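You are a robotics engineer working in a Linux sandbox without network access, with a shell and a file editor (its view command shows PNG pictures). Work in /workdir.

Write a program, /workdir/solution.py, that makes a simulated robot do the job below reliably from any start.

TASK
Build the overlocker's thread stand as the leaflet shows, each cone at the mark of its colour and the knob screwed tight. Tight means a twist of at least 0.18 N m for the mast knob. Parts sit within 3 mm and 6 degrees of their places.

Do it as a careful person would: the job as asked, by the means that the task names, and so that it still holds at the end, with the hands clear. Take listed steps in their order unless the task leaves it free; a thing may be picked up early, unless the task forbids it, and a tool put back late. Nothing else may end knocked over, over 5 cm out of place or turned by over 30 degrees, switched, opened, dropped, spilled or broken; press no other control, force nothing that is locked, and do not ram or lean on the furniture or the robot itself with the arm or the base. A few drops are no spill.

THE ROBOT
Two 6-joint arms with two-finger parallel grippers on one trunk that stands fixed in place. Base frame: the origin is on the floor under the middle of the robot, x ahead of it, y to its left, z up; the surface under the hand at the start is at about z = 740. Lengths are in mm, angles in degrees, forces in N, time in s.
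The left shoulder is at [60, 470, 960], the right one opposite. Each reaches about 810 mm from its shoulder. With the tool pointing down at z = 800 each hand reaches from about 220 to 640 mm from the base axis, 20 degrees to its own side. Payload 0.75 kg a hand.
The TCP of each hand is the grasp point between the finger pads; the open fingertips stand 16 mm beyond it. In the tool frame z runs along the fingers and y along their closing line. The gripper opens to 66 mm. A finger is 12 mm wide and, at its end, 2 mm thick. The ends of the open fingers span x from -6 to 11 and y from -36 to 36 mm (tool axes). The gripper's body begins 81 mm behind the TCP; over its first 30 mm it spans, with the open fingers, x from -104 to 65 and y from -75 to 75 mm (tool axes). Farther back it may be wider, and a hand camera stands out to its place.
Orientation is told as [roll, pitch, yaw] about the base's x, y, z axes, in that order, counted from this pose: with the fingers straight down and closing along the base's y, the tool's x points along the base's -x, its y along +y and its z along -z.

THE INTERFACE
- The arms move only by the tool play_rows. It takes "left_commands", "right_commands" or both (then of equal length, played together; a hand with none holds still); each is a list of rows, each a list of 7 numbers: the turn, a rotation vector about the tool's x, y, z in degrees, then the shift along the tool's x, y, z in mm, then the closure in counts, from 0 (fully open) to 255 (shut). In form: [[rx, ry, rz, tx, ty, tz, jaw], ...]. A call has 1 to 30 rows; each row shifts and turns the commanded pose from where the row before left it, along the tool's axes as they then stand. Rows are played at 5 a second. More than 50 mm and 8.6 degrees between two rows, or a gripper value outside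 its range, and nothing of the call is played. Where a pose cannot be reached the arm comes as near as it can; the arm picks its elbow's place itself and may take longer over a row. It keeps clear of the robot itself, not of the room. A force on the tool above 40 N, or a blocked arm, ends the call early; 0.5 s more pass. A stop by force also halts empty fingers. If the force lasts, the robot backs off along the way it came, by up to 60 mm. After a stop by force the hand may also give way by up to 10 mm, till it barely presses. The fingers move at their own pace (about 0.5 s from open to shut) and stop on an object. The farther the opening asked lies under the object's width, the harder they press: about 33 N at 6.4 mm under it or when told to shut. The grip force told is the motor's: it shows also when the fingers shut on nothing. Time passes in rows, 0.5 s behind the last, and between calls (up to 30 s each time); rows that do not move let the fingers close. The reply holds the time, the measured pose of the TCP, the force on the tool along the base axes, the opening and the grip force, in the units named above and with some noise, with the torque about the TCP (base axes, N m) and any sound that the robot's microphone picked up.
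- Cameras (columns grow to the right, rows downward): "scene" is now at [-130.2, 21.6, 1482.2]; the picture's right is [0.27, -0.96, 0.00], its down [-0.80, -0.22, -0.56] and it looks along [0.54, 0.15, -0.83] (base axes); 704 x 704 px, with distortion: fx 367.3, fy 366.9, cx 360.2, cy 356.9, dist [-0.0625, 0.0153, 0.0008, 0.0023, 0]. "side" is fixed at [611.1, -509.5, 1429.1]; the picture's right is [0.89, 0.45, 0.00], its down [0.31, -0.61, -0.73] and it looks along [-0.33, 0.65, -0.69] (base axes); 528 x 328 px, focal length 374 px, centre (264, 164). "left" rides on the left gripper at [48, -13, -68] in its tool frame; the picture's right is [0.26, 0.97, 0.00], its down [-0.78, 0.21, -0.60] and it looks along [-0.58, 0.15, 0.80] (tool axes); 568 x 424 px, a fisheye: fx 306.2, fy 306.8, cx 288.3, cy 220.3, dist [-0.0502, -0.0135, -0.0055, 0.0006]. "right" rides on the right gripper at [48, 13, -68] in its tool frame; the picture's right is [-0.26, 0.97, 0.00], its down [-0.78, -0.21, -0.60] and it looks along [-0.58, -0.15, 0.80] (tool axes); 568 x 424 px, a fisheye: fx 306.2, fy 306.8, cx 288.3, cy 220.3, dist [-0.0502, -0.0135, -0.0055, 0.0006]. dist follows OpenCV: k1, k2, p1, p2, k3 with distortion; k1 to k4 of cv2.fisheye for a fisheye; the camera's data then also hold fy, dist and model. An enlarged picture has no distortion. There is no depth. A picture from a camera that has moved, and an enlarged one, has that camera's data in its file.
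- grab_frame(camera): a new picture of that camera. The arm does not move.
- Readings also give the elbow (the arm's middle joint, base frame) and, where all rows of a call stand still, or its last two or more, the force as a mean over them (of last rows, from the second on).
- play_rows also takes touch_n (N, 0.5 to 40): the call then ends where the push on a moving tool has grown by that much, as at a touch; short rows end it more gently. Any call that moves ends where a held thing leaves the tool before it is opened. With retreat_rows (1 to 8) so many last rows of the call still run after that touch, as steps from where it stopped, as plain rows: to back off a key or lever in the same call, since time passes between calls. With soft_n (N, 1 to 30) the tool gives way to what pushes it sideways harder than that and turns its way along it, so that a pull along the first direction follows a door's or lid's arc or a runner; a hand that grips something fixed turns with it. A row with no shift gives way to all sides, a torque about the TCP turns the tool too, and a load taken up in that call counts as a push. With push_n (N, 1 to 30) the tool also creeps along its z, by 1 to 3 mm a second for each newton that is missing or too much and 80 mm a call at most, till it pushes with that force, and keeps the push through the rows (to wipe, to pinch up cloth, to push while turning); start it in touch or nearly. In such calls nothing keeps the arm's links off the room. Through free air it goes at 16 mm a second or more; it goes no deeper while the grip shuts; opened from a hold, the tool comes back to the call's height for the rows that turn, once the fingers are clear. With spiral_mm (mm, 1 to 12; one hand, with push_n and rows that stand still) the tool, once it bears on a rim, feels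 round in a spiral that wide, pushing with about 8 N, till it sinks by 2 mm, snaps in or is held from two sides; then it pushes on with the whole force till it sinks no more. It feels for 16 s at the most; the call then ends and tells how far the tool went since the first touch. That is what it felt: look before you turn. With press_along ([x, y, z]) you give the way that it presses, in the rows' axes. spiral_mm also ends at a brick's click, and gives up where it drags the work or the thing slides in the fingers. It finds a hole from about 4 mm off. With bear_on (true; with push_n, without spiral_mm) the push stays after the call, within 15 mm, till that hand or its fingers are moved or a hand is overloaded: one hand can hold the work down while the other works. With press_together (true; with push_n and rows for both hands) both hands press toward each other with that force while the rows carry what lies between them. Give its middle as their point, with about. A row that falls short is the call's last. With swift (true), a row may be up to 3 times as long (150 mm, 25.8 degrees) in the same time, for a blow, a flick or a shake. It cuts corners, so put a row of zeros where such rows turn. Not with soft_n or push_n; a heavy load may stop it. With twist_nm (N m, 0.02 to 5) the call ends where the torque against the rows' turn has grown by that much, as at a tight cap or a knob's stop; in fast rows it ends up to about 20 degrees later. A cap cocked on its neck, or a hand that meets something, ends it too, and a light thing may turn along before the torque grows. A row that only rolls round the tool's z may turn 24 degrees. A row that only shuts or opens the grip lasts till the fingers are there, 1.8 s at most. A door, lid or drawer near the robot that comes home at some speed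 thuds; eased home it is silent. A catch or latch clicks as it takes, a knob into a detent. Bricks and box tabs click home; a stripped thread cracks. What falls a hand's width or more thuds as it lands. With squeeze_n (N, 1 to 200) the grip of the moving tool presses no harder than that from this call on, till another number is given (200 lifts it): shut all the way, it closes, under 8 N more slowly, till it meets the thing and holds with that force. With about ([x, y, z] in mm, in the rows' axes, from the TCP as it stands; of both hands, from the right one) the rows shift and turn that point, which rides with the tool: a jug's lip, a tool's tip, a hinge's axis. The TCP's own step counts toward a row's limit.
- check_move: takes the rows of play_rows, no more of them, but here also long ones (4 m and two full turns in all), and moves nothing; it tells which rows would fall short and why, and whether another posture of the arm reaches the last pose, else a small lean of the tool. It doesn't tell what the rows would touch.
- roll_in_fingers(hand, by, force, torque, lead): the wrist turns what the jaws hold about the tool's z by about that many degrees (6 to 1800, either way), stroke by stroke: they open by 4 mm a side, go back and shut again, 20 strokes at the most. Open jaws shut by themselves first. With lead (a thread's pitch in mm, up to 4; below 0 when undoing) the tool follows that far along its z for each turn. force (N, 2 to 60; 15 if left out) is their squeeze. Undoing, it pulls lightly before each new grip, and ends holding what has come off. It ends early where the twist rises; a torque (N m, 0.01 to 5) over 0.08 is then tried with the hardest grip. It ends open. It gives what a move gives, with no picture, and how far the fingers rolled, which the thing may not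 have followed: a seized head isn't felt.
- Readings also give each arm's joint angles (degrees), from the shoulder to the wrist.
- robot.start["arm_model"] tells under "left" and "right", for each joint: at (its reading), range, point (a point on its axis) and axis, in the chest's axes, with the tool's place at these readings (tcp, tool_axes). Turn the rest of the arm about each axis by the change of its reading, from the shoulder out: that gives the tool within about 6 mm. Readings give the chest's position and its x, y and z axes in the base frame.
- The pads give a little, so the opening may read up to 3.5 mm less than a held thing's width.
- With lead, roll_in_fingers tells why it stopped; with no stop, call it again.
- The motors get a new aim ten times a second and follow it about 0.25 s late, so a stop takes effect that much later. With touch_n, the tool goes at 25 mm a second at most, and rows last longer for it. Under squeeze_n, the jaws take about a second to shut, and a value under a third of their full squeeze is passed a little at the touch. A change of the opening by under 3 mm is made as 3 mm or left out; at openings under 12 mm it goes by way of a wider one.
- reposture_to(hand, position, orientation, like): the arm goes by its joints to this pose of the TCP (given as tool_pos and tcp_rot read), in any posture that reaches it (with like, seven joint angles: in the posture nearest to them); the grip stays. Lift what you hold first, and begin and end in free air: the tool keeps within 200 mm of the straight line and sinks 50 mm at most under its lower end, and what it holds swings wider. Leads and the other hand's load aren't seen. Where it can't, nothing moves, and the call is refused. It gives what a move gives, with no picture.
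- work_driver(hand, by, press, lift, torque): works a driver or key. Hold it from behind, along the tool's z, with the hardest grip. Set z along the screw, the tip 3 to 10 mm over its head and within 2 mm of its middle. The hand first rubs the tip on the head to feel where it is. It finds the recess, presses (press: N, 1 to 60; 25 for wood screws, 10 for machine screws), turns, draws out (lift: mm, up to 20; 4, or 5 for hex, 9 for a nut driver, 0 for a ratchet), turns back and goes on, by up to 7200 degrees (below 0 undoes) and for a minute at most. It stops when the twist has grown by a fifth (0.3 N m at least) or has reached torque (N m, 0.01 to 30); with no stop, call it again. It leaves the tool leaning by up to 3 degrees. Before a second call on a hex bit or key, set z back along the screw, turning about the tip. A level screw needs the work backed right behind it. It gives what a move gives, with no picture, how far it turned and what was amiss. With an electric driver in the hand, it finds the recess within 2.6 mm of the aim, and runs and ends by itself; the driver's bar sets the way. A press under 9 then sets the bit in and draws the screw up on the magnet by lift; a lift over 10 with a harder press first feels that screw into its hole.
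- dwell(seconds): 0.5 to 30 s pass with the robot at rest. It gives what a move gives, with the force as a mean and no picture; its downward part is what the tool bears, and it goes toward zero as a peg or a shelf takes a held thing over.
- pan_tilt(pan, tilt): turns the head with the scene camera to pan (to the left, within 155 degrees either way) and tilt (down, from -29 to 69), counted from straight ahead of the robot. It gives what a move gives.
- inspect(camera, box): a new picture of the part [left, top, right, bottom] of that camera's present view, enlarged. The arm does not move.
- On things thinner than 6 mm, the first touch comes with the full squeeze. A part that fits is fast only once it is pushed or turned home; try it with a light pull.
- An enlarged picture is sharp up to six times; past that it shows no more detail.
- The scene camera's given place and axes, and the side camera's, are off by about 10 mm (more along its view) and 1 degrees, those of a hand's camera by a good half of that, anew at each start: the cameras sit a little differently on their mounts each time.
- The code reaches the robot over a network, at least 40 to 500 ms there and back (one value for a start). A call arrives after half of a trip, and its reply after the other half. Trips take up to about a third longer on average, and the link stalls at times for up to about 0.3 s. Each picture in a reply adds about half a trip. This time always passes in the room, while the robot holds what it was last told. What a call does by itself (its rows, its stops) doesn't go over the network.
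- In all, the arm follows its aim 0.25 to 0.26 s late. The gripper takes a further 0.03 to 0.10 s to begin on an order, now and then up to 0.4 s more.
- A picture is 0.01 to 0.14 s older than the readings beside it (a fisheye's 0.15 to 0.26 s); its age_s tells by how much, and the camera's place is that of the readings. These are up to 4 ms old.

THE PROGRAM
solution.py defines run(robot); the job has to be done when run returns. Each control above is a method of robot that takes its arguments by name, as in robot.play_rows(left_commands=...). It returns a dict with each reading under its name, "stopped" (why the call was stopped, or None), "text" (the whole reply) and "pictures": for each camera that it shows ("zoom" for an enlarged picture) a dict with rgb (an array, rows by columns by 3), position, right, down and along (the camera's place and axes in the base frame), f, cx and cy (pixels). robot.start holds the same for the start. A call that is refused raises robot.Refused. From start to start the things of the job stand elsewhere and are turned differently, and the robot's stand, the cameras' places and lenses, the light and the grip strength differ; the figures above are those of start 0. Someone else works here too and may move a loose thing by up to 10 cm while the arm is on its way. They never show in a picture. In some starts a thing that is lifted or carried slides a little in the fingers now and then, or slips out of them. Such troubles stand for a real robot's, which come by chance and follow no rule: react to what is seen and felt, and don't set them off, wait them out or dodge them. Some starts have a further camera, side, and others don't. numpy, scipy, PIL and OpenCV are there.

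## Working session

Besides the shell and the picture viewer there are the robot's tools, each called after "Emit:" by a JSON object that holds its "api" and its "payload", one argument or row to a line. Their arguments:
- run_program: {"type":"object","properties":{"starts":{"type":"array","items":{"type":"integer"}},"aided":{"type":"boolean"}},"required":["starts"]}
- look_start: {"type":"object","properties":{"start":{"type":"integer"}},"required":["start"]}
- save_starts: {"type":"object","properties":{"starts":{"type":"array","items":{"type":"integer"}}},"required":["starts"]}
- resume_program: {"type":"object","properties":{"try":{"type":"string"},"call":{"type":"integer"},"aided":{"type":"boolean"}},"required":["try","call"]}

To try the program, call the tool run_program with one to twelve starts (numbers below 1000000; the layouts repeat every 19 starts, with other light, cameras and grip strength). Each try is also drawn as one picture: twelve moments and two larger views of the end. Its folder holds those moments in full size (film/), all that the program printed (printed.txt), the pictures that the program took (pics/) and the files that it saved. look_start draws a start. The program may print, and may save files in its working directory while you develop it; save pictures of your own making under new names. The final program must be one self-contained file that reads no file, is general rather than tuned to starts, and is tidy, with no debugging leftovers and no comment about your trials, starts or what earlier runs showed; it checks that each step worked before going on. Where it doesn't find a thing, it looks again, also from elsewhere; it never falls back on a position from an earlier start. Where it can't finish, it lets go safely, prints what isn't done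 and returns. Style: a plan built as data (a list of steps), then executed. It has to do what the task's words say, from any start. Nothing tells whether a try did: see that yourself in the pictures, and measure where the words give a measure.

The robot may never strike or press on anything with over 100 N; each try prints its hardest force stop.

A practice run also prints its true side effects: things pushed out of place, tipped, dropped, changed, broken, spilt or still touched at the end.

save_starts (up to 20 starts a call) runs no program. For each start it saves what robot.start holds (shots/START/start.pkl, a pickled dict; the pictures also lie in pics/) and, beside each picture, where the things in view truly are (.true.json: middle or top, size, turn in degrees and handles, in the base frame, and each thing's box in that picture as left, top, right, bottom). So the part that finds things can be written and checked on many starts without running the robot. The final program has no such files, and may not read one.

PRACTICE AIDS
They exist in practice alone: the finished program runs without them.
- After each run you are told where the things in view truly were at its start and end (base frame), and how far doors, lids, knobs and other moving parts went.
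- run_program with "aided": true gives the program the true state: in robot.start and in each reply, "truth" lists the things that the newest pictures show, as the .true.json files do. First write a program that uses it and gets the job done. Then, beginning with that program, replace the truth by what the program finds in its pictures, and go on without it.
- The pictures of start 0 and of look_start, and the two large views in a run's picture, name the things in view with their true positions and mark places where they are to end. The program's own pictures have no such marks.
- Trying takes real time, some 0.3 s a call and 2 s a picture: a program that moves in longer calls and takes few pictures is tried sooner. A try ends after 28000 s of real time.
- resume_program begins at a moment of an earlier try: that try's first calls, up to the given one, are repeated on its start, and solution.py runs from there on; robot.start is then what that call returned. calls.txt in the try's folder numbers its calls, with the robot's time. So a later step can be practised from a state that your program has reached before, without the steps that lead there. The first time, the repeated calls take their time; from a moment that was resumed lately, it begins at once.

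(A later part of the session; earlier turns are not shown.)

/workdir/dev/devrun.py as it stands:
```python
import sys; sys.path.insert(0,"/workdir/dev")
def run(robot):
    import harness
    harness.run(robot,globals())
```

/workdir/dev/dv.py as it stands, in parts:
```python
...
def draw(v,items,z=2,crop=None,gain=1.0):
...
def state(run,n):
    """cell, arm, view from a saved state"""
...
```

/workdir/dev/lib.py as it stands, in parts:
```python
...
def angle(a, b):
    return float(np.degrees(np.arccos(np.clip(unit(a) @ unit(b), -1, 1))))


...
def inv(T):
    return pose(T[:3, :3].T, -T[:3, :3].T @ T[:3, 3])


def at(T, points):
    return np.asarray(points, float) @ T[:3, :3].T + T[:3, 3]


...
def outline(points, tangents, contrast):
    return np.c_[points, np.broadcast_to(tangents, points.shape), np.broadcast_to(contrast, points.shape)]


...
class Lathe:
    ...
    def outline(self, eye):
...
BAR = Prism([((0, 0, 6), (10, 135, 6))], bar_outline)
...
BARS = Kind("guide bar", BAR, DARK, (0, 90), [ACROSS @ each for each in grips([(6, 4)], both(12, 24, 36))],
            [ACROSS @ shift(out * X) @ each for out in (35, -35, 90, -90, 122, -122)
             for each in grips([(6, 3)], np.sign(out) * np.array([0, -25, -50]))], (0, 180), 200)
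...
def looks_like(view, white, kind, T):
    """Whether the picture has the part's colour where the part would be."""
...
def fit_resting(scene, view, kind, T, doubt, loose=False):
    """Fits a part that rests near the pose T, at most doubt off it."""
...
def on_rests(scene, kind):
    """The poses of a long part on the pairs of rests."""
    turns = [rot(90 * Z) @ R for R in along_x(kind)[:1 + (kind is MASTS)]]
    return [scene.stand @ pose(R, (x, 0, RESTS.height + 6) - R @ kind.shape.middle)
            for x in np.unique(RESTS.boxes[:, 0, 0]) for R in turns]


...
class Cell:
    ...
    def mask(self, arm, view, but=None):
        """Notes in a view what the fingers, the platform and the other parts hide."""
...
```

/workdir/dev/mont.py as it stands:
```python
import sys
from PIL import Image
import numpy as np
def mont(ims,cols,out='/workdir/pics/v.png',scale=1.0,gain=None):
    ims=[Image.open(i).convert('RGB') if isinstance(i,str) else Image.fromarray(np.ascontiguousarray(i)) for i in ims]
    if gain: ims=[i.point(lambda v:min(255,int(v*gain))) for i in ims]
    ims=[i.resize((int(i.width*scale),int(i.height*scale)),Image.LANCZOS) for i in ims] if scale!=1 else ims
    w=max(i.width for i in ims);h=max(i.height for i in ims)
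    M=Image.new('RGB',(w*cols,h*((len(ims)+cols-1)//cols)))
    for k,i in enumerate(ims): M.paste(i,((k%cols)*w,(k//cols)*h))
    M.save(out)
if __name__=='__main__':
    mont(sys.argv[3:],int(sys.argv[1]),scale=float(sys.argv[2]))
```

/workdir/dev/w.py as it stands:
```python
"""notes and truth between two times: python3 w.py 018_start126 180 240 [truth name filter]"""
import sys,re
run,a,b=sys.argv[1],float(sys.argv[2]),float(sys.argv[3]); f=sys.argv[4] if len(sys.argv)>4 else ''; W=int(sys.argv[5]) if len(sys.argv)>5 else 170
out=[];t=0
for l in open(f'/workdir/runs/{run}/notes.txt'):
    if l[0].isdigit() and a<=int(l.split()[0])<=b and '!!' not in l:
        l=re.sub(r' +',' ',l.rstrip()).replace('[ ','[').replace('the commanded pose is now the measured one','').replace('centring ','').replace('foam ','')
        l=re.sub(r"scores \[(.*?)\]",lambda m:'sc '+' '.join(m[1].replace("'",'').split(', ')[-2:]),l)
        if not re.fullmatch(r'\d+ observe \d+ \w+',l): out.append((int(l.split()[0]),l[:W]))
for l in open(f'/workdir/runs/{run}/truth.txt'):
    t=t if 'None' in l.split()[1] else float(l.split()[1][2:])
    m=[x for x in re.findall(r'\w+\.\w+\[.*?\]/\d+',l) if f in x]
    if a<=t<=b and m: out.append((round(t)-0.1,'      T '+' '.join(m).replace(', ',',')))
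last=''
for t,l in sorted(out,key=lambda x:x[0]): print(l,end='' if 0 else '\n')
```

```bash
cd /workdir/dev; python3 w.py 030_start209 740 900 bar | cut -c1-200 | head -70; python3 w.py 030_start199 1100 1160 bar | cut -c1-200 | tail -32
```

```text
740 slide 30 by 3 err [-0.1 0.5 -3.3] q [0 4 0 -1 1 0] F [16 -17 -1]
742 slide 30 by 3 err [-0.8 -0.4 -0.1] q [0 -1 2 1 -1 0] F [16 -18 0]
744 slide 3 by 11 err [0.3 -0.2 1.8] q [0 -1 -2 -1 2 0] F [1 -2 4]
744 measure 78 blue cone w 45.90 moved [0. -0. 0. -0. -0. 0.] sc 0.98/114 0.78/68 stand 0.78/68 [-0.2 -0.7 -0.3] at [1.1 -124.1 64. ]
746 slide 12 by 47 err [-1.1 1.1 1.9] q [0 -6 8 0 -4 0] F [2 -2 6]
748 slide 4 by 11 err [0.5 -0.4 2. ] q [0 0 -5 0 5 0] F [-12 12 2]
750 slide 8 by 20 err [1.7 -0.4 0.6] q [-1 4 -8 0 5 -1] F [0 0 -7]
753 sight 79 blue cone 0.93/147 [0.2 0.4 0. 0.6 -0.2 -0.1]
753 confirm True blue cone
753 STEP 12 call 421
753 PLAN mast 0 left from [-104. -2. 2.] tilt 60 [-12. 0. 151.] 30 None
761 observe 80 left knob:found[-98. 174. -5.]/0 target [0.2 0.8 -0.1 -0.1 -1. -1.9]
765 slide 20 by 62 err [1.6 0.2 1.4] q [-2 -3 1 0 -2 -2] F [1 -3 5]
766 slide 30 by 5 err [0.8 0.2 1. ] q [-1 -2 1 -1 -1 0] F [2 -2 3]
768 slide 5 by 11 err [-0.4 -1. 0.5] q [1 1 -3 1 4 -2] F [1 -4 6]
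770 picked True mast w 11.20 grip 30.30
770 measure 81 mast w 11.20 moved [1.7 -2.5 0. -6.2 -1.8 -3.7] sc 0.86/70 0.70/69 stand 0.78/36 [0.5 0.6 -0. ] at [-104.5 109.8 8.2]
773 slide 12 by 35 err [0.4 0.2 -2.1] q [-1 4 -3 2 1 -1] F [1 0 -9]
788 measure 82 mast w 11.20 moved [-1. 3.9 -0.7 8.5 2.3 3.4] sc 0.97/71 0.96/45 stand 0.96/45 [-0.3 -0.2 1.3] at [2.8 -1.1 44.6]
791 measure 83 mast w 11.20 moved [-0. -0. 0. -0. 0. -0.2] sc 0.96/71 0.94/50 stand 0.94/50 [-0.5 -0.4 1.1] at [-2.9 -1.1 40.7]
793 slide 6 by 4 err [-1.8 -0.6 -3.9] q [1 3 -2 12 -2 -11] F [2 2 4]
794 slide 6 by 2 err [-0.5 -0.5 -2. ] q [0 1 0 2 -3 -2] F [0 -3 3]
796 slide 30 by 1 err [0.3 0.2 -0.4] q [-1 0 0 0 -1 0] F [4 -5 -3]
798 slide 3 by 11 err [-0.1 0.4 0.5] q [0 -1 2 -4 0 2] F [0 2 4]
798 measure 84 mast w 11.20 moved [-0. 0.2 -0. 0.3 0.1 0.2] sc 1.00/71 0.94/52 stand 0.94/52 [-0.4 -0.4 0.7] at [1.5 -0.1 22.7]
800 slide 12 by 15 err [0.5 0.1 0.3] q [0 0 2 -8 1 5] F [-2 -1 6]
801 slide 4 by 10 err [0.3 -0.3 2.1] q [0 -2 -2 3 1 -6] F [1 0 6]
804 slide 8 by 20 err [-0.2 0.5 0.6] q [0 -2 1 0 -1 -1] F [8 -9 -6]
806 sight 85 mast 0.87/85 [-0.1 -0.2 -1.3 0.4 0.3 -0.2]
806 confirm True mast
806 STEP 13 call 450
806 NO PLAN [-0.1 -0. -1. 0. -1. 0. -1. -0. 0.1 -154. 14. 5.3]
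814 observe 86 left target [1.6 -11.4 -2. 3.6 -3.2 -2.7]
814 picked False guide bar
814 DRAG [2.6 3.4 -2.6]
814 NO PLAN [-0.3 0. -1. -0. -1. -0. -1. 0. 0.3 -151.7 17.4 1.1]
818 observe 87 left target [-0.2 -0.4 0.4 0.6 -1.1 -0.3]
821 slide 20 by 55 err [0.3 0. 2.3] q [1 -2 -3 -4 6 12] F [3 1 6]
822 slide 30 by 6 err [-1.3 -0.2 2. ] q [3 -4 1 -4 2 6] F [3 -1 4]
824 slide 30 by 2 err [0.4 0.7 0.1] q [-1 -1 1 -1 -1 0] F [-8 4 5]
825 slide 5 by 11 err [-0.5 0.8 0.1] q [-1 1 0 0 2 0] F [3 0 5]
827 slide 3 by 6 err [0.1 -0.5 -0.9] q [0 2 -1 3 0 -3] F [-7 6 6]
      T gui.bar[205,210,761]/3
830 slide 5 by 60 err [-0.2 0.6 -0.2] q [1 0 0 -3 0 2] F [9 -3 -8]
832 slide 8 by 20 err [0.7 -0.7 -0.4] q [3 0 -2 -3 -2 4] F [-1 -1 -9]
834 DRAG [-57.9 16.2 -0.6]
1117 sight 142 knob 0.89/37 [-0.1 -0.7 -0. 0.9 -0.2 -1.8]
1122 slide 30 by 5 err [1.1 0.2 -0.3] q [0 0 0 -2 -2 0] F [-23 17 -9]
      T gui.bar[508,156,959]/0
1124 picked True knob w 29.10 grip 12.00
      T gui.bar[520,158,960]/4
1127 STOP left stopped in row 7 (left hand): the held thing left the tool; 
1127 roll 160.00 15 q5 70.07 Tz 0.02
      T gui.bar[512,160,959]/2
1128 sight 143 knob 1.00/38 [-1.2 1.4 0. 3.9 4.4 -4.7]
1131 slide 30 by 17 err [1.1 -0.2 7.6] q [0 0 -14 -1 8 4] F [9 -8 4]
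1132 slide 30 by 8 err [0.6 -0.4 9.1] q [-1 0 -17 2 10 2] F [-16 10 -9]
1133 slide 30 by 9 err [1.4 -0.3 3.3] q [0 1 -8 -1 2 0] F [11 -6 7]
      T gui.bar[512,158,962]/2
1135 picked True knob w 28.40 grip 33.50
      T gui.bar[509,156,962]/1
1136 slide 30 by 6 err [1.9 1.7 -0.1] q [-2 5 -9 -1 6 0] F [18 -12 0]
1137 slide 30 by 3 err [1.8 1.7 0.2] q [-2 4 -7 -1 4 0] F [18 -10 -1]
      T gui.bar[507,155,963]/0
1141 STOP left stopped in row 10 (left hand): the torque grew by the amount asked; 
1141 roll -90.00 2 q5 142.11 Tz 0.14
      T gui.bar[507,155,962]/0
1143 roll -150.41 2 q5 149.89 Tz -0.09
      T gui.bar[507,155,966]/0
1144 slide 30 by 1 err [-0.8 0.4 4.6] q [0 -3 -4 1 5 -2] F [-24 16 -11]
      T gui.bar[507,154,961]/0
1145 slide 30 by 5 err [-0.1 -0.2 -0.8] q [0 0 1 1 -1 -3] F [12 -8 6]
1147 slide 8 by 20 err [-1. -0.5 6.3] q [0 -2 -8 2 6 -2] F [-24 17 -11]
1148 sight 144 guide bar 0.95/63 [0.9 -0. 4.4 0.1 -0.5 -1. ]
1149 sight 145 knob 1.00/38 [0.1 -0. -0. 0.5 -0.6 1.4]
1149 confirm True knob
1149 STEP 15 call 743
1155 cpu 124.18
```

```bash
cd /workdir; cat src/g_parts.py
```

```text
# ---------------------------------------------------------------- the parts

def grip(height, depth, tilt, offset=3.5):
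    """The tool's pose on a part: its fingertips depth beyond the point at this height on the axis."""
    R = tool_turn(0, tilt)
    return pose(R, height * Z - R @ [offset, 0, 16 - depth])


def grips(holds, tilts, offset=3.5):
    return [grip(height, depth, tilt, offset) for (height, depth), tilt in product(holds, tilts)]


def both(*tilts):
    return [0] + [sign * tilt for tilt in tilts for sign in (1, -1)]


@dataclass(eq=False)
class Kind:
    """What a part looks like and how it is handled. The spare grips do for carrying it, not for fitting it."""

    name: str
    shape: object
    paint: np.ndarray
    leans: tuple
    grips: list
    spare: list
    turns: tuple
    squeeze: float
    colour: str = None

    def width(self, held):
        """How wide the part is between the fingertips."""
        if isinstance(self.shape, Prism):
            return 2 * self.shape.half[0]
        return 2 * self.shape.radius_at(np.clip(at(inv(held), 12 * Z)[2], 2, self.shape.height - 2))

    def outline_in_hand(self, held, opening):
        """The outline from close by: the knob shows the rim of its top, and foam is squashed by the fingers."""
        if self.shape is KNOB:
            return lambda eye: np.vstack([KNOB.outline(eye), arc(KNOB.height * Z, KNOB.radius_at(KNOB.height), 24)])
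        give = max(0, 1 - (opening + 2.2) / self.width(held)) if self.shape is PAD else 0
        squash = np.eye(9)
        squash[:6, :6] -= give * np.kron(np.eye(2), np.outer(held[1, :3], held[1, :3]))
        return lambda eye: self.shape.outline(eye) @ squash


SIGHT = 450.0
ALL_ROUND = tuple(range(0, 360, 15))
PAD_GRIPS = [grip(1.6 + 0.03 * abs(tilt), 0, tilt, 3.5 + 3 * np.sign(tilt))
             for tilt in (-20, -30, -10, 0, -40, 10, -50, 20, 30, 40, 50)]
PADS = Kind("foam pad", PAD, DARK, (0,), PAD_GRIPS[:6], PAD_GRIPS[6:], ALL_ROUND, 10)
INSERTS = Kind("centring insert", INSERT, BRIGHT, (0, 96, 180),
               grips([(19, 7)], both(10, 20, 30, 45, 60)), grips([(19, 7)], both(90, 120, 135)[1:]), ALL_ROUND, 20)
CONES = {colour: Kind(colour + " cone", cone_shape(tint), tint, (0, 96.5),
                      grips([(66, 7)], both(12, 25)) + grips([(54, 8)], both(40, 55, 70, 85)[1:]),
                      grips([(54, 8)], both(100, 115, 130)[1:]), ALL_ROUND, 30, colour)
         for colour, tint in TINTS.items()}
MASTS = Kind("mast", MAST, ANY, (90,), grips([(148, 4), (128, 4)], (-60, -50, -70, -80, -90)),
             grips([(height, 3) for height in (100, 60, 180, 20)], (-90, -65, -115, -40, -140)), (0, 90, 180, 270), 200)
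ACROSS = pose(rot(90 * Z))
BARS = Kind("guide bar", BAR, DARK, (0, 90), [ACROSS @ each for each in grips([(6, 4)], both(12, 24, 36))],
            [ACROSS @ shift(out * X) @ each for out in (35, -35, 90, -90, 122, -122)
             for each in grips([(6, 3)], np.sign(out) * np.array([0, -25, -50]))], (0, 180), 200)
KNOBS = Kind("knob", KNOB, TINTS["red"], (0, 90, 180), grips([(12, 8)], (0,), 0),
             grips([(12, 5)], both(15, 30, 45, 60, 90, 135)[1:]), ALL_ROUND, 200, "red")


@dataclass(eq=False)
class Part:
    """A part at the pose T, which sure pictures in a row have borne out, or held by an arm.

    held is its pose in the tool's frame, which may have been measured since the fingers shut.
    sought counts the looks since it was last sure, and failed lists the poses of the tool
    in which an attempt to take it up came to nothing.
    """

    kind: Kind
    T: np.ndarray = None
    sure: int = 0
    placed: bool = False
    holder: Arm = None
    held: np.ndarray = None
    measured: bool = False
    sought: int = 0
    failed: tuple = ()

    @property
    def shape(self):
        return self.kind.shape

    @property
    def middle(self):
        return at(self.T, self.shape.middle)


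def ground_level(scene, points, supports=GROUND):
    """The height of the table, the board, the base or a rest under each point."""
    local = at(inv(scene.stand), points)[..., None, :2]
    centres, halves = supports.boxes[:, 0], supports.boxes[:, 1]
    over = (np.abs(local - centres[:, :2]) < halves[:, :2]).all(-1)
    return scene.stand[2, 3] + np.where(over, (centres + halves)[:, 2], TABLE_TOP).max(-1)


def laid(scene, shape, R, middle):
    """The pose of a part, turned by R, that rests on the ground under this middle."""
    T = pose(R, middle - R @ shape.middle)
    points = at(T, shape.hull)
    return shift((ground_level(scene, points) - points[:, 2]).max() * Z) @ T


def straddles(scene, shape, T):
    """Whether a part lies over an edge of the ground."""
    return np.ptp(ground_level(scene, at(T, shape.hull))) > 0


def on_table(scene, points):
    x, y, _ = np.moveaxis(at(inv(scene.stand), points), -1, 0)
    return (x > -280) & (x < np.where(np.abs(y) < 235, 135, 330)) & (np.abs(y) < 590)


def looks_like(view, white, kind, T):
    """Whether the picture has the part's colour where the part would be."""
    points = at(T, kind.shape.hull)
    points = points.mean(0) + 0.8 * (points - points.mean(0))
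    inside = view.silhouette(points) & (view.depth > size(points.mean(0) - view.eye) - kind.shape.height / 2)
    around = view.silhouette(at(T, kind.shape.hull), 9) & ~view.silhouette(at(T, kind.shape.hull), 3)
    if inside.sum() < 30 or not around.any():
        return False
    hue, chroma = hue_and_chroma(view.rgb[inside] / white)
    if kind.colour:
        return np.mean((np.abs(wrap(hue - HUES[kind.colour])) < 24) & (chroma > 0.15)) > 0.25
    grey = np.median(view.rgb[inside].mean(1))
    if kind.paint is DARK:
        return np.median(chroma) < 0.3 and grey < 0.8 * np.percentile(view.rgb[around].mean(1), 70)
    return np.median(chroma) < 0.3 and grey > 0.35 * np.percentile(view.rgb[::4, ::4], 90)


def fit_resting(scene, view, kind, T, doubt, loose=False):
    """Fits a part that rests near the pose T, at most doubt off it."""
    middle = at(T, kind.shape.middle)
    lean, rise = (12, 4) if loose or straddles(scene, kind.shape, T) else (1.5, 1.5)
    noise = max(0.8 if isinstance(kind.shape, Prism) else 0.5, 0.25 * view.scale(middle))
    seen = fit([view], kind.shape.outline, T, (lean, lean, 10, doubt, doubt, rise),
               max(3.5, doubt * view.scale(middle)), shift(middle), noise)
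    if kind is MASTS and abs(seen.T[2, 2]) < 0.5:
        seen.T = seen.T @ pose(rot(wrap(heading(seen.T[2]), 90) * Z))
    return seen


def overhead(scene, view, height, step):
    """The table from above at a height over the board, the places of its cells, and which of them count."""
    corner = scene.stand[:2, 3] - [290, 600]
    picture, places = top_view(view, scene.stand[2, 3] + BOARD_TOP + height, corner,
                               (int(630 / step), int(1200 / step)), step)
    near = np.linalg.norm(places - view.eye, axis=-1) < SIGHT
    return picture, places, view.shows(places) & on_table(scene, places) & near


def blob_guesses(scene, view, kind):
    """For each spot that stands out in a round part's colour, the ways in which the part may rest there."""
    shape = kind.shape
    picture, places, valid = overhead(scene, view, min(0.8 * shape.height, 35), 3.0)
    stain, weight = np.log(picture + 8) @ kind.paint.astype(np.float32), valid.astype(np.float32)
    narrow, wide = [cv2.GaussianBlur(stain * weight, (0, 0), blur) / (cv2.GaussianBlur(weight, (0, 0), blur) + 1e-3)
                    for blur in (shape.radius / 7, shape.radius / 2)]
    response = (narrow - wide) * cv2.erode(weight, np.ones((5, 5)))
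    peaks = (response > (0.07 if kind.colour else 0.04)) & (response == cv2.dilate(response, np.ones((11, 11))))
    for place in places[peaks][np.argsort(-response[peaks])][:4 if kind.colour else 14]:
        guesses = []
        for lean in kind.leans:
            height = shape.radius if lean % 180 else 0.75 * shape.height
            middle = view.on_level(view.project(place), ground_level(scene, place) + height)[0]
            turns = [rot(yaw * Z) @ rot(lean * Y) for yaw in (ALL_ROUND if lean % 180 else (0,))]
            if not lean and straddles(scene, shape, shift(middle)):
                turns += [rot(16 * scene.stand[:3, :3] @ level(yaw)) for yaw in (0, 90, 180, 270)]
            reach, step = (12 + shape.height / 3.5, 3) if not lean % 180 else (6 + shape.height / 8, 3)
            guesses += [(laid(scene, shape, R, middle), grid(*[span(reach, step)] * 2, (0,))) for R in turns]
        yield guesses


def along_x(kind):
    """The ways in which a long part can lie along the x axis."""
    if kind is MASTS:
        return [rot(flip * Z) @ rot(90 * Y) for flip in (0, 180)]
    return [rot(90 * Z) @ rot(lean * Y) for lean in kind.leans]


def on_rests(scene, kind):
    """The poses of a long part on the pairs of rests."""
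    turns = [rot(90 * Z) @ R for R in along_x(kind)[:1 + (kind is MASTS)]]
    return [scene.stand @ pose(R, (x, 0, RESTS.height + 6) - R @ kind.shape.middle)
            for x in np.unique(RESTS.boxes[:, 0, 0]) for R in turns]


def line_guesses(scene, view, kind):
    """For each pair of rests and each long straight edge, the ways in which a long part may lie there."""
    for T, y in product(on_rests(scene, kind), span(12, 6)):
        yield [(shift(y * Y) @ T, grid(span(6, 1.5), span(2, 2), (0,)))]
    picture, places, valid = overhead(scene, view, 18, 1.0)
    grey = np.clip(picture.mean(2) * 150 / np.median(view.rgb), 0, 255).astype(np.uint8)
    found = cv2.createLineSegmentDetector(quant=1.0).detect(grey)[0]
    ends = [] if found is None else np.clip(found.reshape(-1, 2, 2), 0, np.subtract(grey.shape[::-1], 1))
    lines = [(b - a, (a + b).astype(int) // 2) for a, b in ends if 30 < size(b - a) < 290]
    lines = [(way, cell) for way, cell in lines if valid[cell[1], cell[0]]]
    for way, cell in sorted(lines, key=lambda found: -size(found[0]))[:24]:
        reach = kind.shape.half.max() - size(way) / 2 + 12
        turn = rot(heading(way[::-1]) * Z)
        yield [(shift(rise * Z) @ laid(scene, kind.shape, turn @ R, places[cell[1], cell[0]]),
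                grid(span(max(reach, 12), 3), span(16, 2), (0,)) @ turn.T) for R in along_x(kind) for rise in (0, 10)]


def supported(scene, shape, T):
    """Whether a part in this pose touches the ground or the rests, without sinking into them."""
    points = at(T, shape.hull)
    under = np.maximum(ground_level(scene, points), ground_level(scene, points, RESTS))
    return abs((points[:, 2] - under).min()) < 5


def merit(seen):
    """How far a sighting is to be believed; a part with a short outline or on its side less so."""
    return seen.score + 0.03 * seen.T[2, 2] - 2 / max(seen.count, 1)


def vacant(scene, shape, T):
    """Whether a part in this pose would keep out of the things that are known."""
    points = at(T, shape.middle + 0.9 * (shape.skin - shape.middle))
    things = scene.fixtures() + [(part.shape, part.T) for part in scene.known() if part.sure]
    return room(as_balls(points), things) > -2.5


def search(scene, view, white, kind):
    """The parts of a kind that a view shows and that are not yet known, best first."""
    found = []
    for guesses in (blob_guesses if isinstance(kind.shape, Lathe) else line_guesses)(scene, view, kind):
        rough = sorted((best_shift(view, kind.shape.outline, T, shifts) for T, shifts in guesses), key=merit)
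        rough = [guess for guess in rough if guess.score > 0.2 and supported(scene, kind.shape, guess.T)]
        found += [fit_resting(scene, view, kind, guess.T, 4) for guess in rough[-3:]]
    for seen in sorted(found, key=merit, reverse=True):
        if (convincing(scene, kind, seen) and whole(view, kind, seen) and vacant(scene, kind.shape, seen.T)
                and looks_like(view, white, kind, seen.T)):
            yield seen


def convincing(scene, kind, seen):
    """Whether a fit is good enough for a new find; shadows and the edges of the ground look much like the mast."""
    if kind is not MASTS:
        return merit(seen) > 0.8
    stations = at(seen.T, np.outer((40, 100, 160), Z))[:, None] + 16 * ring(8)
    return merit(seen) > 0.88 and not np.ptp(ground_level(scene, stations), axis=1).all()


def whole(view, kind, seen, share=0.7):
    """Whether most of the part's outline is in sight."""
    return seen.count >= share * len(kind.shape.outline(at(inv(seen.T), view.eye)))
```

```bash
cd /workdir/dev; for s in 209 202 225; do echo == $s; python3 w.py 030_start$s 0 1400 bar | awk '/^ +T /{print prev " | " $0} !/^ +T /{prev=substr($0,1,70)}' | head -8; done; grep -n "" ../runs/030_start209/notes.txt | sed -n '322,345p' | cut -c1-200
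```

```text
== 209
 |       T gui.bar[230,205,765]/0
827 slide 3 by 6 err [0.1 -0.5 -0.9] q [0 2 -1 3 0 -3] F [-7 6 6] |       T gui.bar[205,210,761]/3
== 202
 |       T gui.bar[230,205,765]/0
1112 slide 5 by 11 err [-0.2 0. -0.6] q [2 2 -1 -3 1 4] F [1 -1 5] |       T gui.bar[229,205,765]/0
1115 picked True guide bar w 19.30 grip 31.90 |       T gui.bar[229,205,798]/0
1116 slide 12 by 35 err [-0.3 0.1 -1.9] q [0 3 1 0 -3 3] F [0 1 -11] |       T gui.bar[404,203,994]/1
1116 slide 12 by 35 err [-0.3 0.1 -1.9] q [0 3 1 0 -3 3] F [0 1 -11] |       T gui.bar[404,203,993]/1
1116 slide 12 by 35 err [-0.3 0.1 -1.9] q [0 3 1 0 -3 3] F [0 1 -11] |       T gui.bar[403,203,993]/1
1121 measure 141 guide bar w 19.30 moved [0.2 0. -0.1 0.8 -0.2 -0.1] s |       T gui.bar[405,204,987]/1
1122 slide 6 by 5 err [0.1 0.1 -2.4] q [-1 0 4 3 -5 -1] F [12 -11 3] |       T gui.bar[405,204,985]/1
== 225
 |       T gui.bar[230,205,765]/0
685 picked True guide bar w 19.20 grip 31.40 |       T gui.bar[229,208,798]/1
686 slide 12 by 35 err [-1.1 2.4 -2.6] q [1 2 4 -3 -3 4] F [0 2 -10] |       T gui.bar[405,206,1002]/0
686 slide 12 by 35 err [-1.1 2.4 -2.6] q [1 2 4 -3 -3 4] F [0 2 -10] |       T gui.bar[405,207,1001]/0
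691 measure 84 guide bar w 19.20 moved [-0. -0. -0.1 1.7 -0.1 0.7] sc  |       T gui.bar[406,205,990]/0
693 slide 6 by 13 err [-2. 0.5 0.4] q [2 -3 5 -1 0 1] F [1 -2 4] |       T gui.bar[407,205,987]/0
694 slide 6 by 4 err [-0.9 0.3 0.8] q [1 -2 1 -1 1 0] F [3 -2 6] |       T gui.bar[408,205,984]/0
695 slide 30 by 2 err [0.1 0.3 -0.8] q [-1 0 1 1 -1 -1] F [2 -4 5] |       T gui.bar[410,205,970]/1
322:863 observe 91 right
323:872 observe 92 right
324:882 observe 93 left
325:891 observe 94 left
326:900 observe 95 left
327:906 observe 96 left
328:916 observe 97 left
329:927 observe 98 right
330:938 observe 99 left
331:951 observe 100 right
332:959 observe 101 left
333:968 observe 102 left
334:981 observe 103 right
335:988 observe 104 right
336:998 observe 105 left
337:1007 observe 106 left
338:1015 observe 107 left
339:1021 observe 108 left
340:1033 observe 109 left
341:1045 observe 110 right
342:1056 observe 111 left
343:1071 observe 112 right
344:1086 observe 113 left
345:1086 PRINT guide bar: it is not to be found
```

```bash
cd /workdir/dev; for s in 209 202 225 199 203 204; do echo == $s; grep -n "bar" ../runs/030_start$s/notes.txt | cut -c1-260 | head -7; done; cat dv.py; sed -n 1,200p devrun.py | grep -n "def \|class " 
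```

```text
== 209
2:78 observe 14 left blue cone:found[-59. 244.  36.]/0 knob:found[-98. 170.  -5.]/0 guide bar:found[-177.    0.    2.]/0 centring insert:found[-190. -215.    6.]/1
5:119 observe 17 left yellow cone:found[ 35. 241.  38.]/0 green cone:found[-53. 472.  -1.]/96 guide bar:found[-161.   14.    6.]/89
307:814 picked False guide bar
345:1086 PRINT guide bar: it is not to be found
346:1092 PRINT guide bar: it is not to be found
347:1094 PRINT guide bar: it is not to be found
348:1096 PRINT guide bar: it is not to be found
== 202
2:71 observe 14 left blue cone:found[-99. 253.  38.]/0 knob:found[-166.  246.   -5.]/0 guide bar:found[-177.    0.    2.]/0 mast:found[-92. -17.   2.]/90
5:110 observe 17 left yellow cone:found[ 90. 305.  36.]/0 green cone:found[-83. 474.  -1.]/95 guide bar:found[-162.   12.    6.]/89
17:203 observe 29 left guide bar:found[50. 10. 10.]/77
434:981 PRINT guide bar: there is no way to carry it
438:997 PRINT guide bar: there is no way to carry it
442:1005 PRINT guide bar: there is no way to carry it
446:1013 PRINT guide bar: there is no way to carry it
== 225
2:72 observe 14 left blue cone:found[-59. 242.  37.]/0 knob:found[-160.  221.   -5.]/0 guide bar:found[-177.    0.    1.]/0 centring insert:found[-190. -215.    6.]/0 centring insert:found[-189. -299.    6.]/0
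5:113 observe 17 left yellow cone:found[ 57. 211.  37.]/0 green cone:found[-141.  289.   38.]/0 guide bar:found[-159.   12.    6.]/89
264:654 observe 80 left guide bar:LOST[-162.   11.    6.]/87 target [-0.  -0.  -0.1  0.5  0.5 -0.3]
265:654 picked False guide bar
267:661 observe 81 left guide bar:found[-177.   -0.    1.]/0
269:671 PLAN guide bar 0 left from [-177.    0.    1.] tilt 12 [ 0.  6. 17.] 38 None
275:685 picked True guide bar w 19.20 grip 31.40
== 199
2:64 observe 14 left yellow cone:found[ 37. 242.  37.]/1 knob:found[-111.  178.   -5.]/0 guide bar:found[-176.    0.    2.]/0 mast:found[-105.   -3.    2.]/90
5:100 observe 17 left blue cone:found[-62. 306.  37.]/0 guide bar:LOST[-176.    0.    2.]/0
6:111 observe 18 left guide bar:found[-177.    0.    1.]/0
13:146 observe 25 left guide bar:found[-162.   12.    6.]/89 centring insert:LOST[-25. 157.  22.]/99
17:174 observe 29 left guide bar:found[-177.    1.    1.]/0
389:910 PLAN guide bar 0 left from [-177.   -1.    2.] tilt 12 [ 0.  6. 17.] 38 None
394:922 picked True guide bar w 19.20 grip 33.00
== 203
2:86 observe 14 left blue cone:found[-59. 243.  37.]/0 knob:found[-151.  203.   -5.]/0 guide bar:found[-177.    0.    2.]/0 centring insert:found[-190. -300.    6.]/0 centring insert:found[-190. -215.    6.]/0 mast:found[-105.   -3.    2.]/90
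5:123 observe 17 left red cone:found[ 16. 340.  37.]/0 guide bar:LOST[-177.    0.    2.]/0 mast:found[-105.   -6.    3.]/88
6:135 observe 18 left guide bar:found[-177.   -0.    1.]/0
305:907 PLAN guide bar 0 left from [-178.    0.    2.] tilt 12 [ 0.  6. 17.] 38 None
311:924 picked True guide bar w 19.10 grip 33.00
313:931 measure 98 guide bar w 19.10 moved [ 0.1 -0.1 -0.5  0.8 -0.1  0.1] scores ['1.00/86', '1.00/86', '0.94/81'] stand 0.94/81 [-0.2 -0.4  0.9] at [ -1.4   0.9 225.6]
318:939 measure 99 guide bar w 19.10 moved [ 0. -0. -0.  0.  0. -0.] scores ['1.00/86', '1.00/86', '0.95/74'] stand 0.95/74 [-0.1 -0.1  1.2] at [  0.2  -0.6 194.1]
== 204
2:73 observe 14 left blue cone:found[-75. 238.  36.]/0 knob:found[-147.  175.   -5.]/0 foam pad:found[ -52. -370.   -9.]/1 foam pad:found[ -32. -235.   -9.]/0 guide bar:found[-177.    0.    1.]/0 centring insert:found[-115. -215.    6.]/0 centring insert:found
5:110 observe 17 left yellow cone:found[ 53. 218.  37.]/0 green cone:found[-88. 369.  36.]/0 guide bar:found[-215.  223.   -4.]/90
11:161 observe 23 left guide bar:LOST[-215.  223.   -4.]/90
16:208 observe 28 left guide bar:found[-177.   -0.    1.]/0
387:1006 PLAN guide bar 0 left from [-178.   -1.    2.] tilt 0 [ 0.  3. 18.] 38 None
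392:1020 picked True guide bar w 19.20 grip 32.90
394:1026 measure 114 guide bar w 19.20 moved [ 0.2 -0.4  0.  -1.4  0.5  0. ] scores ['1.00/102', '1.00/102', '0.81/69'] stand 0.81/69 [0.4 0.6 0.8] at [  0.9   1.6 226.9]
from lib import *
import pickle,types,json,glob
from mont import mont
from PIL import Image
np.set_printoptions(linewidth=200,suppress=True,precision=2)
def loadpic(p):
    d=json.load(open(p+'.json')); d['rgb']=np.array(Image.open(p+'.png').convert('RGB')); return d
def draw(v,items,z=2,crop=None,gain=1.0):
    im=cv2.resize(np.clip(v.rgb*gain,0,255).astype(np.uint8),None,fx=z,fy=z,interpolation=cv2.INTER_CUBIC); U=[]
    for shape,T in items:
        P=at(T,shape(at(inv(T),v.eye))[:,:3]); ok=v.shows(P)
        for u,o in zip(v.project(P),ok):
            u=((u+.5)*z-.5).round().astype(int)
            if np.abs(u).max()<3000: cv2.circle(im,tuple(map(int,u)),1,(255,0,255) if o else (0,255,255),-1); U.append(u)
    if crop and U:
        U=np.array(U); lo=np.clip(U.min(0)-crop,0,None); hi=U.max(0)+crop; im=im[lo[1]:hi[1],lo[0]:hi[0]]
    return im
def truth(st):
    T={}
    for f in glob.glob(f'/workdir/shots/{st%19}/pics/*.true.json'):
        for t in json.load(open(f))['things']: T[(t['name'],tuple(t['centre']))]=t
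    return list(T.values())
def true_stand(st):
    b=[t for t in truth(st) if 'bar' in t['name']][0]['centre']; return np.array([b[0]+177,b[1],761.])

def kinds():
    return {k.name:k for k in [*CONES.values(),KNOBS,PADS,INSERTS,BARS,MASTS]}
def state(run,n):
    """cell, arm, view from a saved state"""
    d=f'/workdir/runs/{run}/ov/'; S=pickle.load(open(d+f'{n:03d}.pkl','rb'))
    c=Cell(types.SimpleNamespace(start=pickle.load(open(d+'start.pkl','rb'))))
    c.scene=Scene(S['stand'],S.get('colours',list(HUES))); a=c.arms[S['side']=='right']
    a.q,a.width,a.offsets,a.mount=S['q'],S['width'],S['offsets'],S['mount']; c.whites[a]=S['white']
    for name,T,sure,placed,holder,held in S['parts']:
        p=Part(kinds()[name],T,sure,placed,a if holder else None,held); c.scene.parts.append(p)
        if holder: a.load=p
    v=View(S['raw'],a.correction); c.picture=lambda *x,**k:v
    return c,a,v

def ck(run,k):
    """cell and fitter from a checkpoint"""
    import harness, lib
    G=vars(lib); robot=types.SimpleNamespace()
    c,_=harness.load(f'/workdir/runs/{run}/ck{k:02d}.pkl',robot,G)
    return c,Fitter(c),plan_for(c.scene.colours)
2:def run(robot):
```

```bash
cd /workdir/dev; cat > t60.py <<'E'
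from dv import *
import sys
ims=[]
for run,n in (('030_start209',17),('030_start202',17),('030_start199',17),('030_start203',17)):
    c,a,v=state(run,n)
    bar=[p for p in c.scene.parts if p.kind is BARS][0]
    print(run,'bar',None if bar.T is None else at(inv(c.scene.stand),bar.middle),bar.sure, 'eye',at(inv(c.scene.stand),v.eye))
    c.mask(a,v,bar)
    items=[]
    for name,T in (('true',on_rests(c.scene,BARS)[0]),('belief',bar.T)):
        for loose in (0,1):
            s=fit_resting(c.scene,v,BARS,T,5+3*loose,loose)
            print('  ',name,loose,round(s.score,2),s.count,len(BAR.outline(at(inv(s.T),v.eye))),at(inv(c.scene.stand),at(s.T,BAR.middle)),round(angle(s.T[:3,2],Z)),looks_like(v,c.whites[a],BARS,s.T))
            if name=='true' and not loose: items.append((BAR.outline,s.T))
    ims.append(draw(v,items,1))
Image.fromarray(np.vstack([np.hstack(ims[:2]),np.hstack(ims[2:])])).save('/workdir/pics/v.png')
E
python3 t60.py
```

```text
030_start209 bar [-161.25   13.74    5.79] 1 eye [-84.69 228.56 277.14]
   true 0 0.6 125 164 [-176.86    0.53    1.52] 0 False
   true 1 0.65 126 164 [-174.28    0.39    1.23] 16 True
   belief 0 0.91 68 84 [-161.06   14.62    5.49] 87 True
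   belief 1 0.92 66 84 [-160.49   12.75    5.79] 81 True
030_start202 bar [-161.71   12.13    5.75] 1 eye [-76.92 230.64 275.48]
   true 0 0.62 123 164 [-177.66    0.48    1.32] 0 False
   true 1 0.65 124 164 [-174.48    0.24    0.79] 17 True
   belief 0 0.94 67 84 [-161.52   12.25    5.43] 87 True
   belief 1 0.94 67 84 [-160.95   12.29    5.57] 81 True
030_start199 bar [-176.49    0.17    1.83] 0 eye [-151.11  254.08  269.85]
   true 0 0.77 126 164 [-176.57   -1.92    1.92] 0 True
   true 1 0.77 125 164 [-176.7    -2.86    1.1 ] 1 True
   belief 0 0.77 126 164 [-176.58   -2.05    1.79] 0 True
   belief 1 0.77 125 164 [-176.69   -2.9     1.04] 1 True
030_start203 bar [-176.98    0.25    1.99] 0 eye [-114.61  234.23  275.52]
   true 0 0.77 129 164 [-176.82   -0.14    1.78] 0 True
   true 1 0.77 129 164 [-177.14   -0.55    1.25] 2 True
   belief 0 0.77 129 164 [-176.84   -0.13    1.8 ] 0 True
   belief 1 0.77 129 164 [-177.14   -0.55    1.24] 2 True
```

View /workdir/pics/v.png

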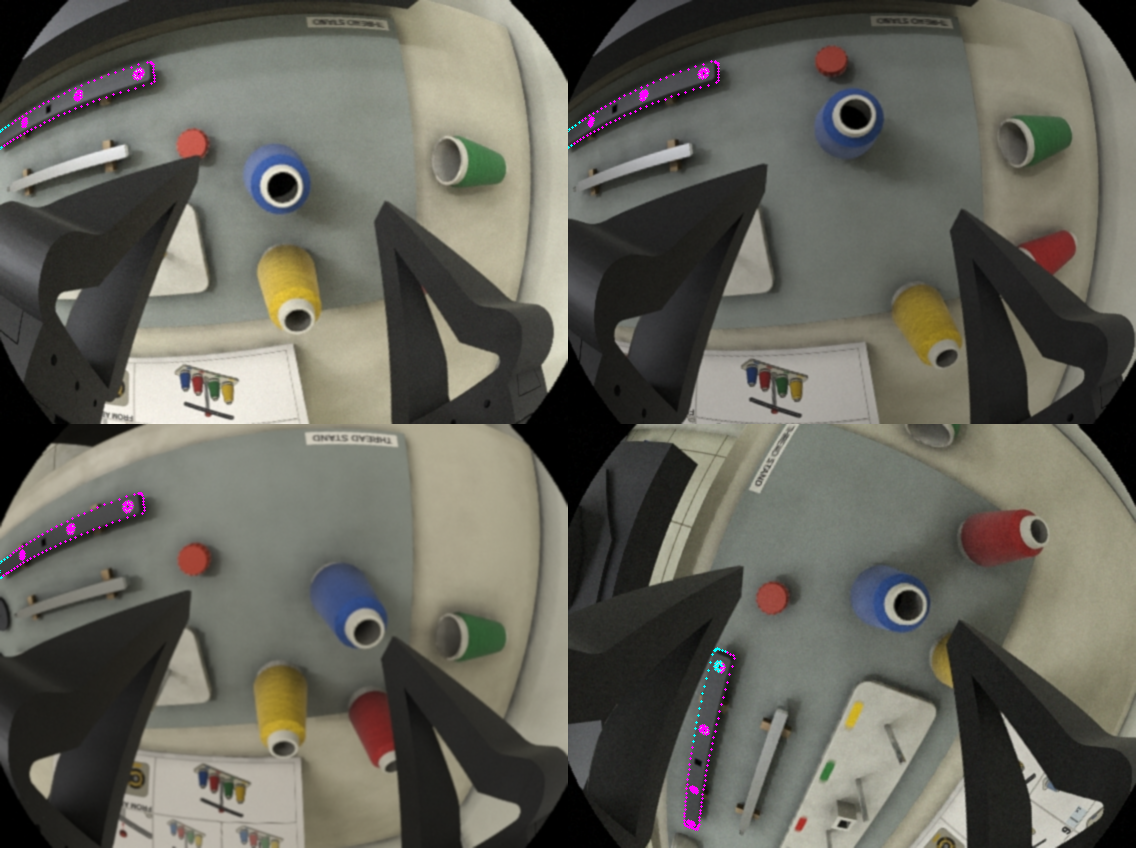

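```bash
cd /workdir/dev; grep -n -A12 "^class Prism" src_ctx8/c_shapes.py | head -40; grep -n -B1 -A6 "def outline" src_ctx8/c_shapes.py | tail -22;  grep -n -A4 "^BAR \|^BAR=" src_ctx8/c_shapes.py; cat ../src/b_vision.py
```

```text
51:class Prism:
52-    """A thing made of boxes (centre, half sizes), with the outline of its details."""
53-
54-    def __init__(self, boxes, paint=ANY, details=None):
55-        self.boxes, self.paint, self.details = np.array(boxes, float), paint, details
56-        corners = np.vstack([centre + half * grid(*[(-1, 1)] * 3) for centre, half in self.boxes])
57-        self.middle, self.half = (corners.max(0) + corners.min(0)) / 2, np.ptp(corners, axis=0) / 2
58-        self.height = corners[:, 2].max()
59-
60-    @cached_property
61-    def skin(self):
62-        return np.vstack([centre + grid(*[np.linspace(-h, h, int(h / 4) + 2) for h in half])
63-                          for centre, half in self.boxes])
28-
29:    def outline(self, eye):
30-        pieces = []
31-        for k, (z, r) in enumerate(self.levels):
32-            rows = arc(z * Z, r, int(r * 1.5) + 12)
33-            sight = unit(eye - rows[:, :3])
34-            radial = np.cross(rows[:, 3:6], Z)
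35-            below, above = [((a * radial + b * Z) * sight).sum(1) for a, b in self.slopes[k:k + 2]]
--
71-
72:    def outline(self, eye):
73-        return np.vstack([box_outline(eye, *self.boxes[0], self.paint), self.details(eye)])
74-
75-
76-def box_outline(eye, centre, half, paint=ANY):
77-    """A box's silhouette, and its creases too where no contrast is expected."""
78-    pieces = [np.zeros((0, 9))]
158:BAR = Prism([((0, 0, 6), (10, 135, 6))], DARK, bar_details)
159-
160-# The gripper, in the tool's frame. A finger's sections are (z, least x, most x, inner y, outer y).
161-OPEN = 66.0
162-FINGER = np.array([(16, -1.5, 8.5, 0, 2), (0, -7.5, 12.5, 1.3, 8), (-20, -15.5, 17.5, 3.3, 17.5),
# ---------------------------------------------------------------- pictures

BRIGHT, DARK, ANY = np.full(3, 1 / 3), np.full(3, -1 / 3), np.zeros(3)


class View:
    """A picture with its lens, its camera's pose and what hides things in it."""

    def __init__(self, picture, correction=np.eye(4)):
        self.rgb = cv2.GaussianBlur(np.asarray(picture["rgb"], np.float32), (0, 0), 0.7)
        self.height, self.width = self.rgb.shape[:2]
        axes = np.array([picture["right"], picture["down"], picture["along"]], float).T
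        self.told = pose(rot(rotvec(axes)), picture["position"])
        self.T = correction @ self.told
        self.f = np.array([picture["f"], picture.get("fy", picture["f"])], float)
        self.centre = np.array([picture["cx"], picture["cy"]], float) - 0.5
        self.k = np.array(picture.get("dist", np.zeros(5)), float)
        self.fisheye = picture.get("model") == "fisheye"
        self.grain = max(0.4, float(np.median(np.abs(self.rgb[::4, 2:] - self.rgb[::4, :-2]))) / 2)
        self.softened = {}
        self.uncover()

    @property
    def eye(self):
        return self.T[:3, 3]

    def project(self, points):
        x, y, z = np.moveaxis(at(inv(self.T), points), -1, 0)
        k = self.k
        if self.fisheye:
            r = np.maximum(np.hypot(x, y), 1e-9)
            t = np.minimum(np.arctan2(r, z), 1.4)
            gain = t * np.polyval([*k[::-1], 1], t * t) / r
            u, v = x * gain, y * gain
        else:
            x, y = np.clip([x, y] / np.maximum(z, 1e-3), -4, 4)
            r2 = x * x + y * y
            gain = 1 + r2 * (k[0] + r2 * (k[1] + r2 * k[4]))
            u = x * gain + 2 * k[2] * x * y + k[3] * (r2 + 2 * x * x)
            v = y * gain + 2 * k[3] * x * y + k[2] * (r2 + 2 * y * y)
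        return np.stack([u, v], -1) * self.f + self.centre

    def on_level(self, pixels, z):
        """Where the rays through these pixels meet the level z."""
        flat = (np.asarray(pixels, float).reshape(-1, 1, 2) - self.centre) / self.f
        undistort = cv2.fisheye.undistortPoints if self.fisheye else cv2.undistortPoints
        rays = np.c_[undistort(flat, np.eye(3), self.k)[:, 0], np.ones(len(flat))] @ self.T[:3, :3].T
        return self.eye + rays * (z - self.eye[2]) / np.minimum(rays[:, 2:], -1e-3)

    def scale(self, point):
        """Pixels to the millimetre at a point."""
        return self.f[0] / size(point - self.eye)

    def sample(self, pixels, image=None):
        """The picture's values at a row or a grid of pixels."""
        places = np.asarray(pixels, np.float32)
        values = cv2.remap(self.rgb if image is None else image, places if places.ndim == 3 else places[None],
                           None, cv2.INTER_LINEAR, borderMode=cv2.BORDER_REPLICATE)
        return values if places.ndim == 3 else values[0]

    def soft(self, blur):
        if blur not in self.softened:
            self.softened[blur] = cv2.GaussianBlur(self.rgb, (0, 0), blur)
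        return self.softened[blur]

    def silhouette(self, points, margin=0):
        mask = np.zeros(self.depth.shape, np.uint8)
        points = points[at(inv(self.T), points)[:, 2] > 5]
        if len(points):
            hull = cv2.convexHull(self.project(points).round().astype(np.int32))
            cv2.polylines(cv2.fillConvexPoly(mask, hull, 1), [hull], True, 1, 2 * margin + 1)
        return mask > 0

    def uncover(self):
        self.depth = np.full((self.height, self.width), np.inf, np.float32)
        if self.fisheye:
            v, u = np.ogrid[:self.height, :self.width]
            self.depth[np.hypot(u - self.centre[0], v - self.centre[1]) > 0.96 * self.f[0]] = 0

    def cover(self, points, distance=None, margin=3):
        """Notes that the hull of these points hides what lies behind it."""
        mask = self.silhouette(points, margin)
        distance = size(points.mean(0) - self.eye) if distance is None else distance
        self.depth[mask] = np.minimum(self.depth[mask], distance)

    def shows(self, points, margin=3):
        pixels = self.project(points)
        inner = np.clip(pixels, margin, [self.width - 1 - margin, self.height - 1 - margin])
        depth = self.depth[inner[..., 1].astype(int), inner[..., 0].astype(int)]
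        return (pixels == inner).all(-1) & (np.linalg.norm(points - self.eye, axis=-1) < depth)

    def normals(self, points, tangents):
        """Where outline points lie in the picture, and the direction to their left there."""
        pixels = self.project(points)
        along = unit(self.project(points + 0.2 * tangents) - pixels)
        return pixels, np.stack([along[..., 1], -along[..., 0]], -1)

    def edges(self, pixels, normals, contrast, reach):
        """The offset of the best edge within reach along each normal, and how far to trust it."""
        step = max(0.5, reach / 20)
        offsets = np.arange(-reach - 2 * step, reach + 2.1 * step, step)
        across = pixels[:, None] + normals[:, None] * offsets[None, :, None]
        along = normals[:, None, ::-1] * [1.2, -1.2]
        profile = sum(self.sample(across + k * along) for k in (-1, 0, 1)) / 3
        response = strength((profile[:, 2:] - profile[:, :-2]) / (2 * step), contrast[:, None])
        before, here, after = response[:, :-2], response[:, 1:-1], response[:, 2:]
        offsets = offsets[2:-2]
        merit = np.sqrt(np.maximum(here, 0)) * np.exp(-0.5 * (offsets / reach) ** 2)
        merit *= (here >= before) & (here >= after)
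        best = np.arange(len(pixels)), merit.argmax(1)
        bend = np.minimum(before[best] - 2 * here[best] + after[best], -1e-6)
        exact = offsets[best[1]] + step * np.clip(0.5 * (before[best] - after[best]) / bend, -1, 1)
        return exact, np.clip((here[best] / self.grain - 2) / 6, 0, 1) * (merit[best] > 0)


def strength(slope, contrast):
    """How strongly a change of colour has the expected contrast, or any if none is expected."""
    return np.where(contrast.any(-1), (slope * contrast).sum(-1), np.linalg.norm(slope, axis=-1) / 1.7)


# An outline is an array with a row for each point: its place, its tangent, and the weights
# of red, green and blue by which the picture is brighter to its left than to its right.

def outline(points, tangents, contrast):
    return np.c_[points, np.broadcast_to(tangents, points.shape), np.broadcast_to(contrast, points.shape)]


def line(a, b, count, contrast=ANY, margin=0.1):
    a, b = np.array(a, float), np.array(b, float)
    shares = np.linspace(margin, 1 - margin, count)[:, None]
    return outline(a + (b - a) * shares, unit(b - a), contrast)


def ring(count, start=0, sweep=360):
    a = np.radians(start + sweep * (np.arange(count) + 0.5) / max(count, 1))
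    return np.c_[np.cos(a), np.sin(a), np.zeros(count)]


def arc(centre, radius, count, contrast=ANY, start=0, sweep=360):
    radial = ring(count, start, sweep)
    return outline(np.asarray(centre) + radius * radial, np.cross(Z, radial), contrast)


def rectangle(centre, half, counts, contrast=ANY, radius=0, corner_count=0):
    """A level rectangle with round corners; counts are the points along its x and y sides."""
    pieces = []
    for quarter, signs in enumerate([(1, 1), (-1, 1), (-1, -1), (1, -1)]):
        corner = centre + np.r_[np.multiply(signs, np.subtract(half, radius)), 0]
        side = quarter % 2
        start = corner + radius * level(90 * quarter + 90)
        end = start + 2 * (half[side] - radius) * level(90 * quarter + 180)
        pieces += [line(start, end, counts[side], contrast),
                   arc(corner, radius, corner_count, contrast, 90 * quarter, 90)]
    return np.vstack(pieces)


def flanks(eye, centre, lower, upper, count, contrast=ANY):
    """The two silhouette lines of an upright frustum between two (height, radius) pairs."""
    (z0, r0), (z1, r1) = lower, upper
    e = eye - centre
    cosine = (r0 + (r1 - r0) * (e[2] - z0) / (z1 - z0)) / max(size(e[:2]), 1e-6)
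    if abs(cosine) >= 0.98:
        return np.zeros((0, 9))
    pieces = []
    for sign in (1, -1):
        radial = level(heading(e) + sign * np.degrees(np.arccos(cosine)))
        ends = [centre + r0 * radial + z0 * Z, centre + r1 * radial + z1 * Z]
        pieces.append(line(*ends[::sign], count, contrast))
    return np.vstack(pieces)


@dataclass
class Fit:
    T: np.ndarray
    score: float = 0.0
    count: int = 0
    information: np.ndarray = None

    def good(self, score=0.55, count=20):
        return self.score >= score and self.count >= count


def fit(views, shape, T, spread, reach, pivot=None, noise=0.5):
    """Moves a thing from the pose T until its outline lies on the edges in the views.

    shape gives the outline for an eye in the thing's own frame. spread is how far the pose
    may be off (three turns, three shifts) in the axes of pivot, by default the thing's own.
    Edges are sought within reach pixels at first, and then ever nearer.
    """
    pivot = T if pivot is None else pivot
    local = inv(pivot) @ T
    prior = np.diag(1 / np.square(spread))
    x, information, score, count = np.zeros(6), np.zeros((6, 6)), 0.0, 0
    for reach in np.geomspace(reach, 4 * noise, 3 + int(2.5 * np.log(max(1, reach / 4 / noise)))):
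        now, matches = pivot @ nudge(x) @ local, []
        for view in views:
            rows = shape(at(inv(now), view.eye))
            rows = rows[view.shows(at(now, rows[:, :3]))]
            if len(rows):
                pixels, normals = view.normals(at(now, rows[:, :3]), rows[:, 3:6] @ now[:3, :3].T)
                offsets, weight = view.edges(pixels, normals, rows[:, 6:], reach)
                matches.append((view, rows[:, :3], pixels + normals * offsets[:, None], normals, weight))
        if not matches:
            return Fit(T)
        weight = np.concatenate([match[4] for match in matches])

        def misses(x):
            moved = pivot @ nudge(x) @ local
            return np.concatenate([((view.project(at(moved, points)) - pixels) * normals).sum(1)
                                   for view, points, pixels, normals, _ in matches])

        miss, J = jacobian(misses, x)
        for _ in range(4):
            trust = weight / (1 + (4 * miss / reach) ** 2) / (reach / 2) ** 2
            information = J.T @ (J * trust[:, None])
            step = -np.linalg.solve(information + prior, J.T @ (trust * miss) + prior @ x)
            x, miss = x + step, miss + J @ step
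        score, count = float(np.mean((np.abs(miss) < 2.5 * noise) & (weight > 0.1))), len(miss)
    return Fit(pivot @ nudge(x) @ local, score, count, information)


def best_shift(view, shape, T, shifts, blur=1.5):
    """Of the pose T moved by each of the shifts, the one whose outline meets most edges."""
    rows = shape(at(inv(T), view.eye))
    if not len(rows):
        return Fit(T)
    points = at(T, rows[:, :3])
    normals = blur * view.normals(points, rows[:, 3:6] @ T[:3, :3].T)[1]
    points = points + shifts[:, None]
    pixels, shown = view.project(points), view.shows(points)
    slope = view.sample(pixels + normals, view.soft(blur)) - view.sample(pixels - normals, view.soft(blur))
    merit = np.where(shown, np.tanh(strength(slope, rows[:, 6:]) / 16), 0.15).mean(1)
    best = merit.argmax()
    return Fit(shift(shifts[best]) @ T, float(merit[best]), int(shown[best].sum()))
```

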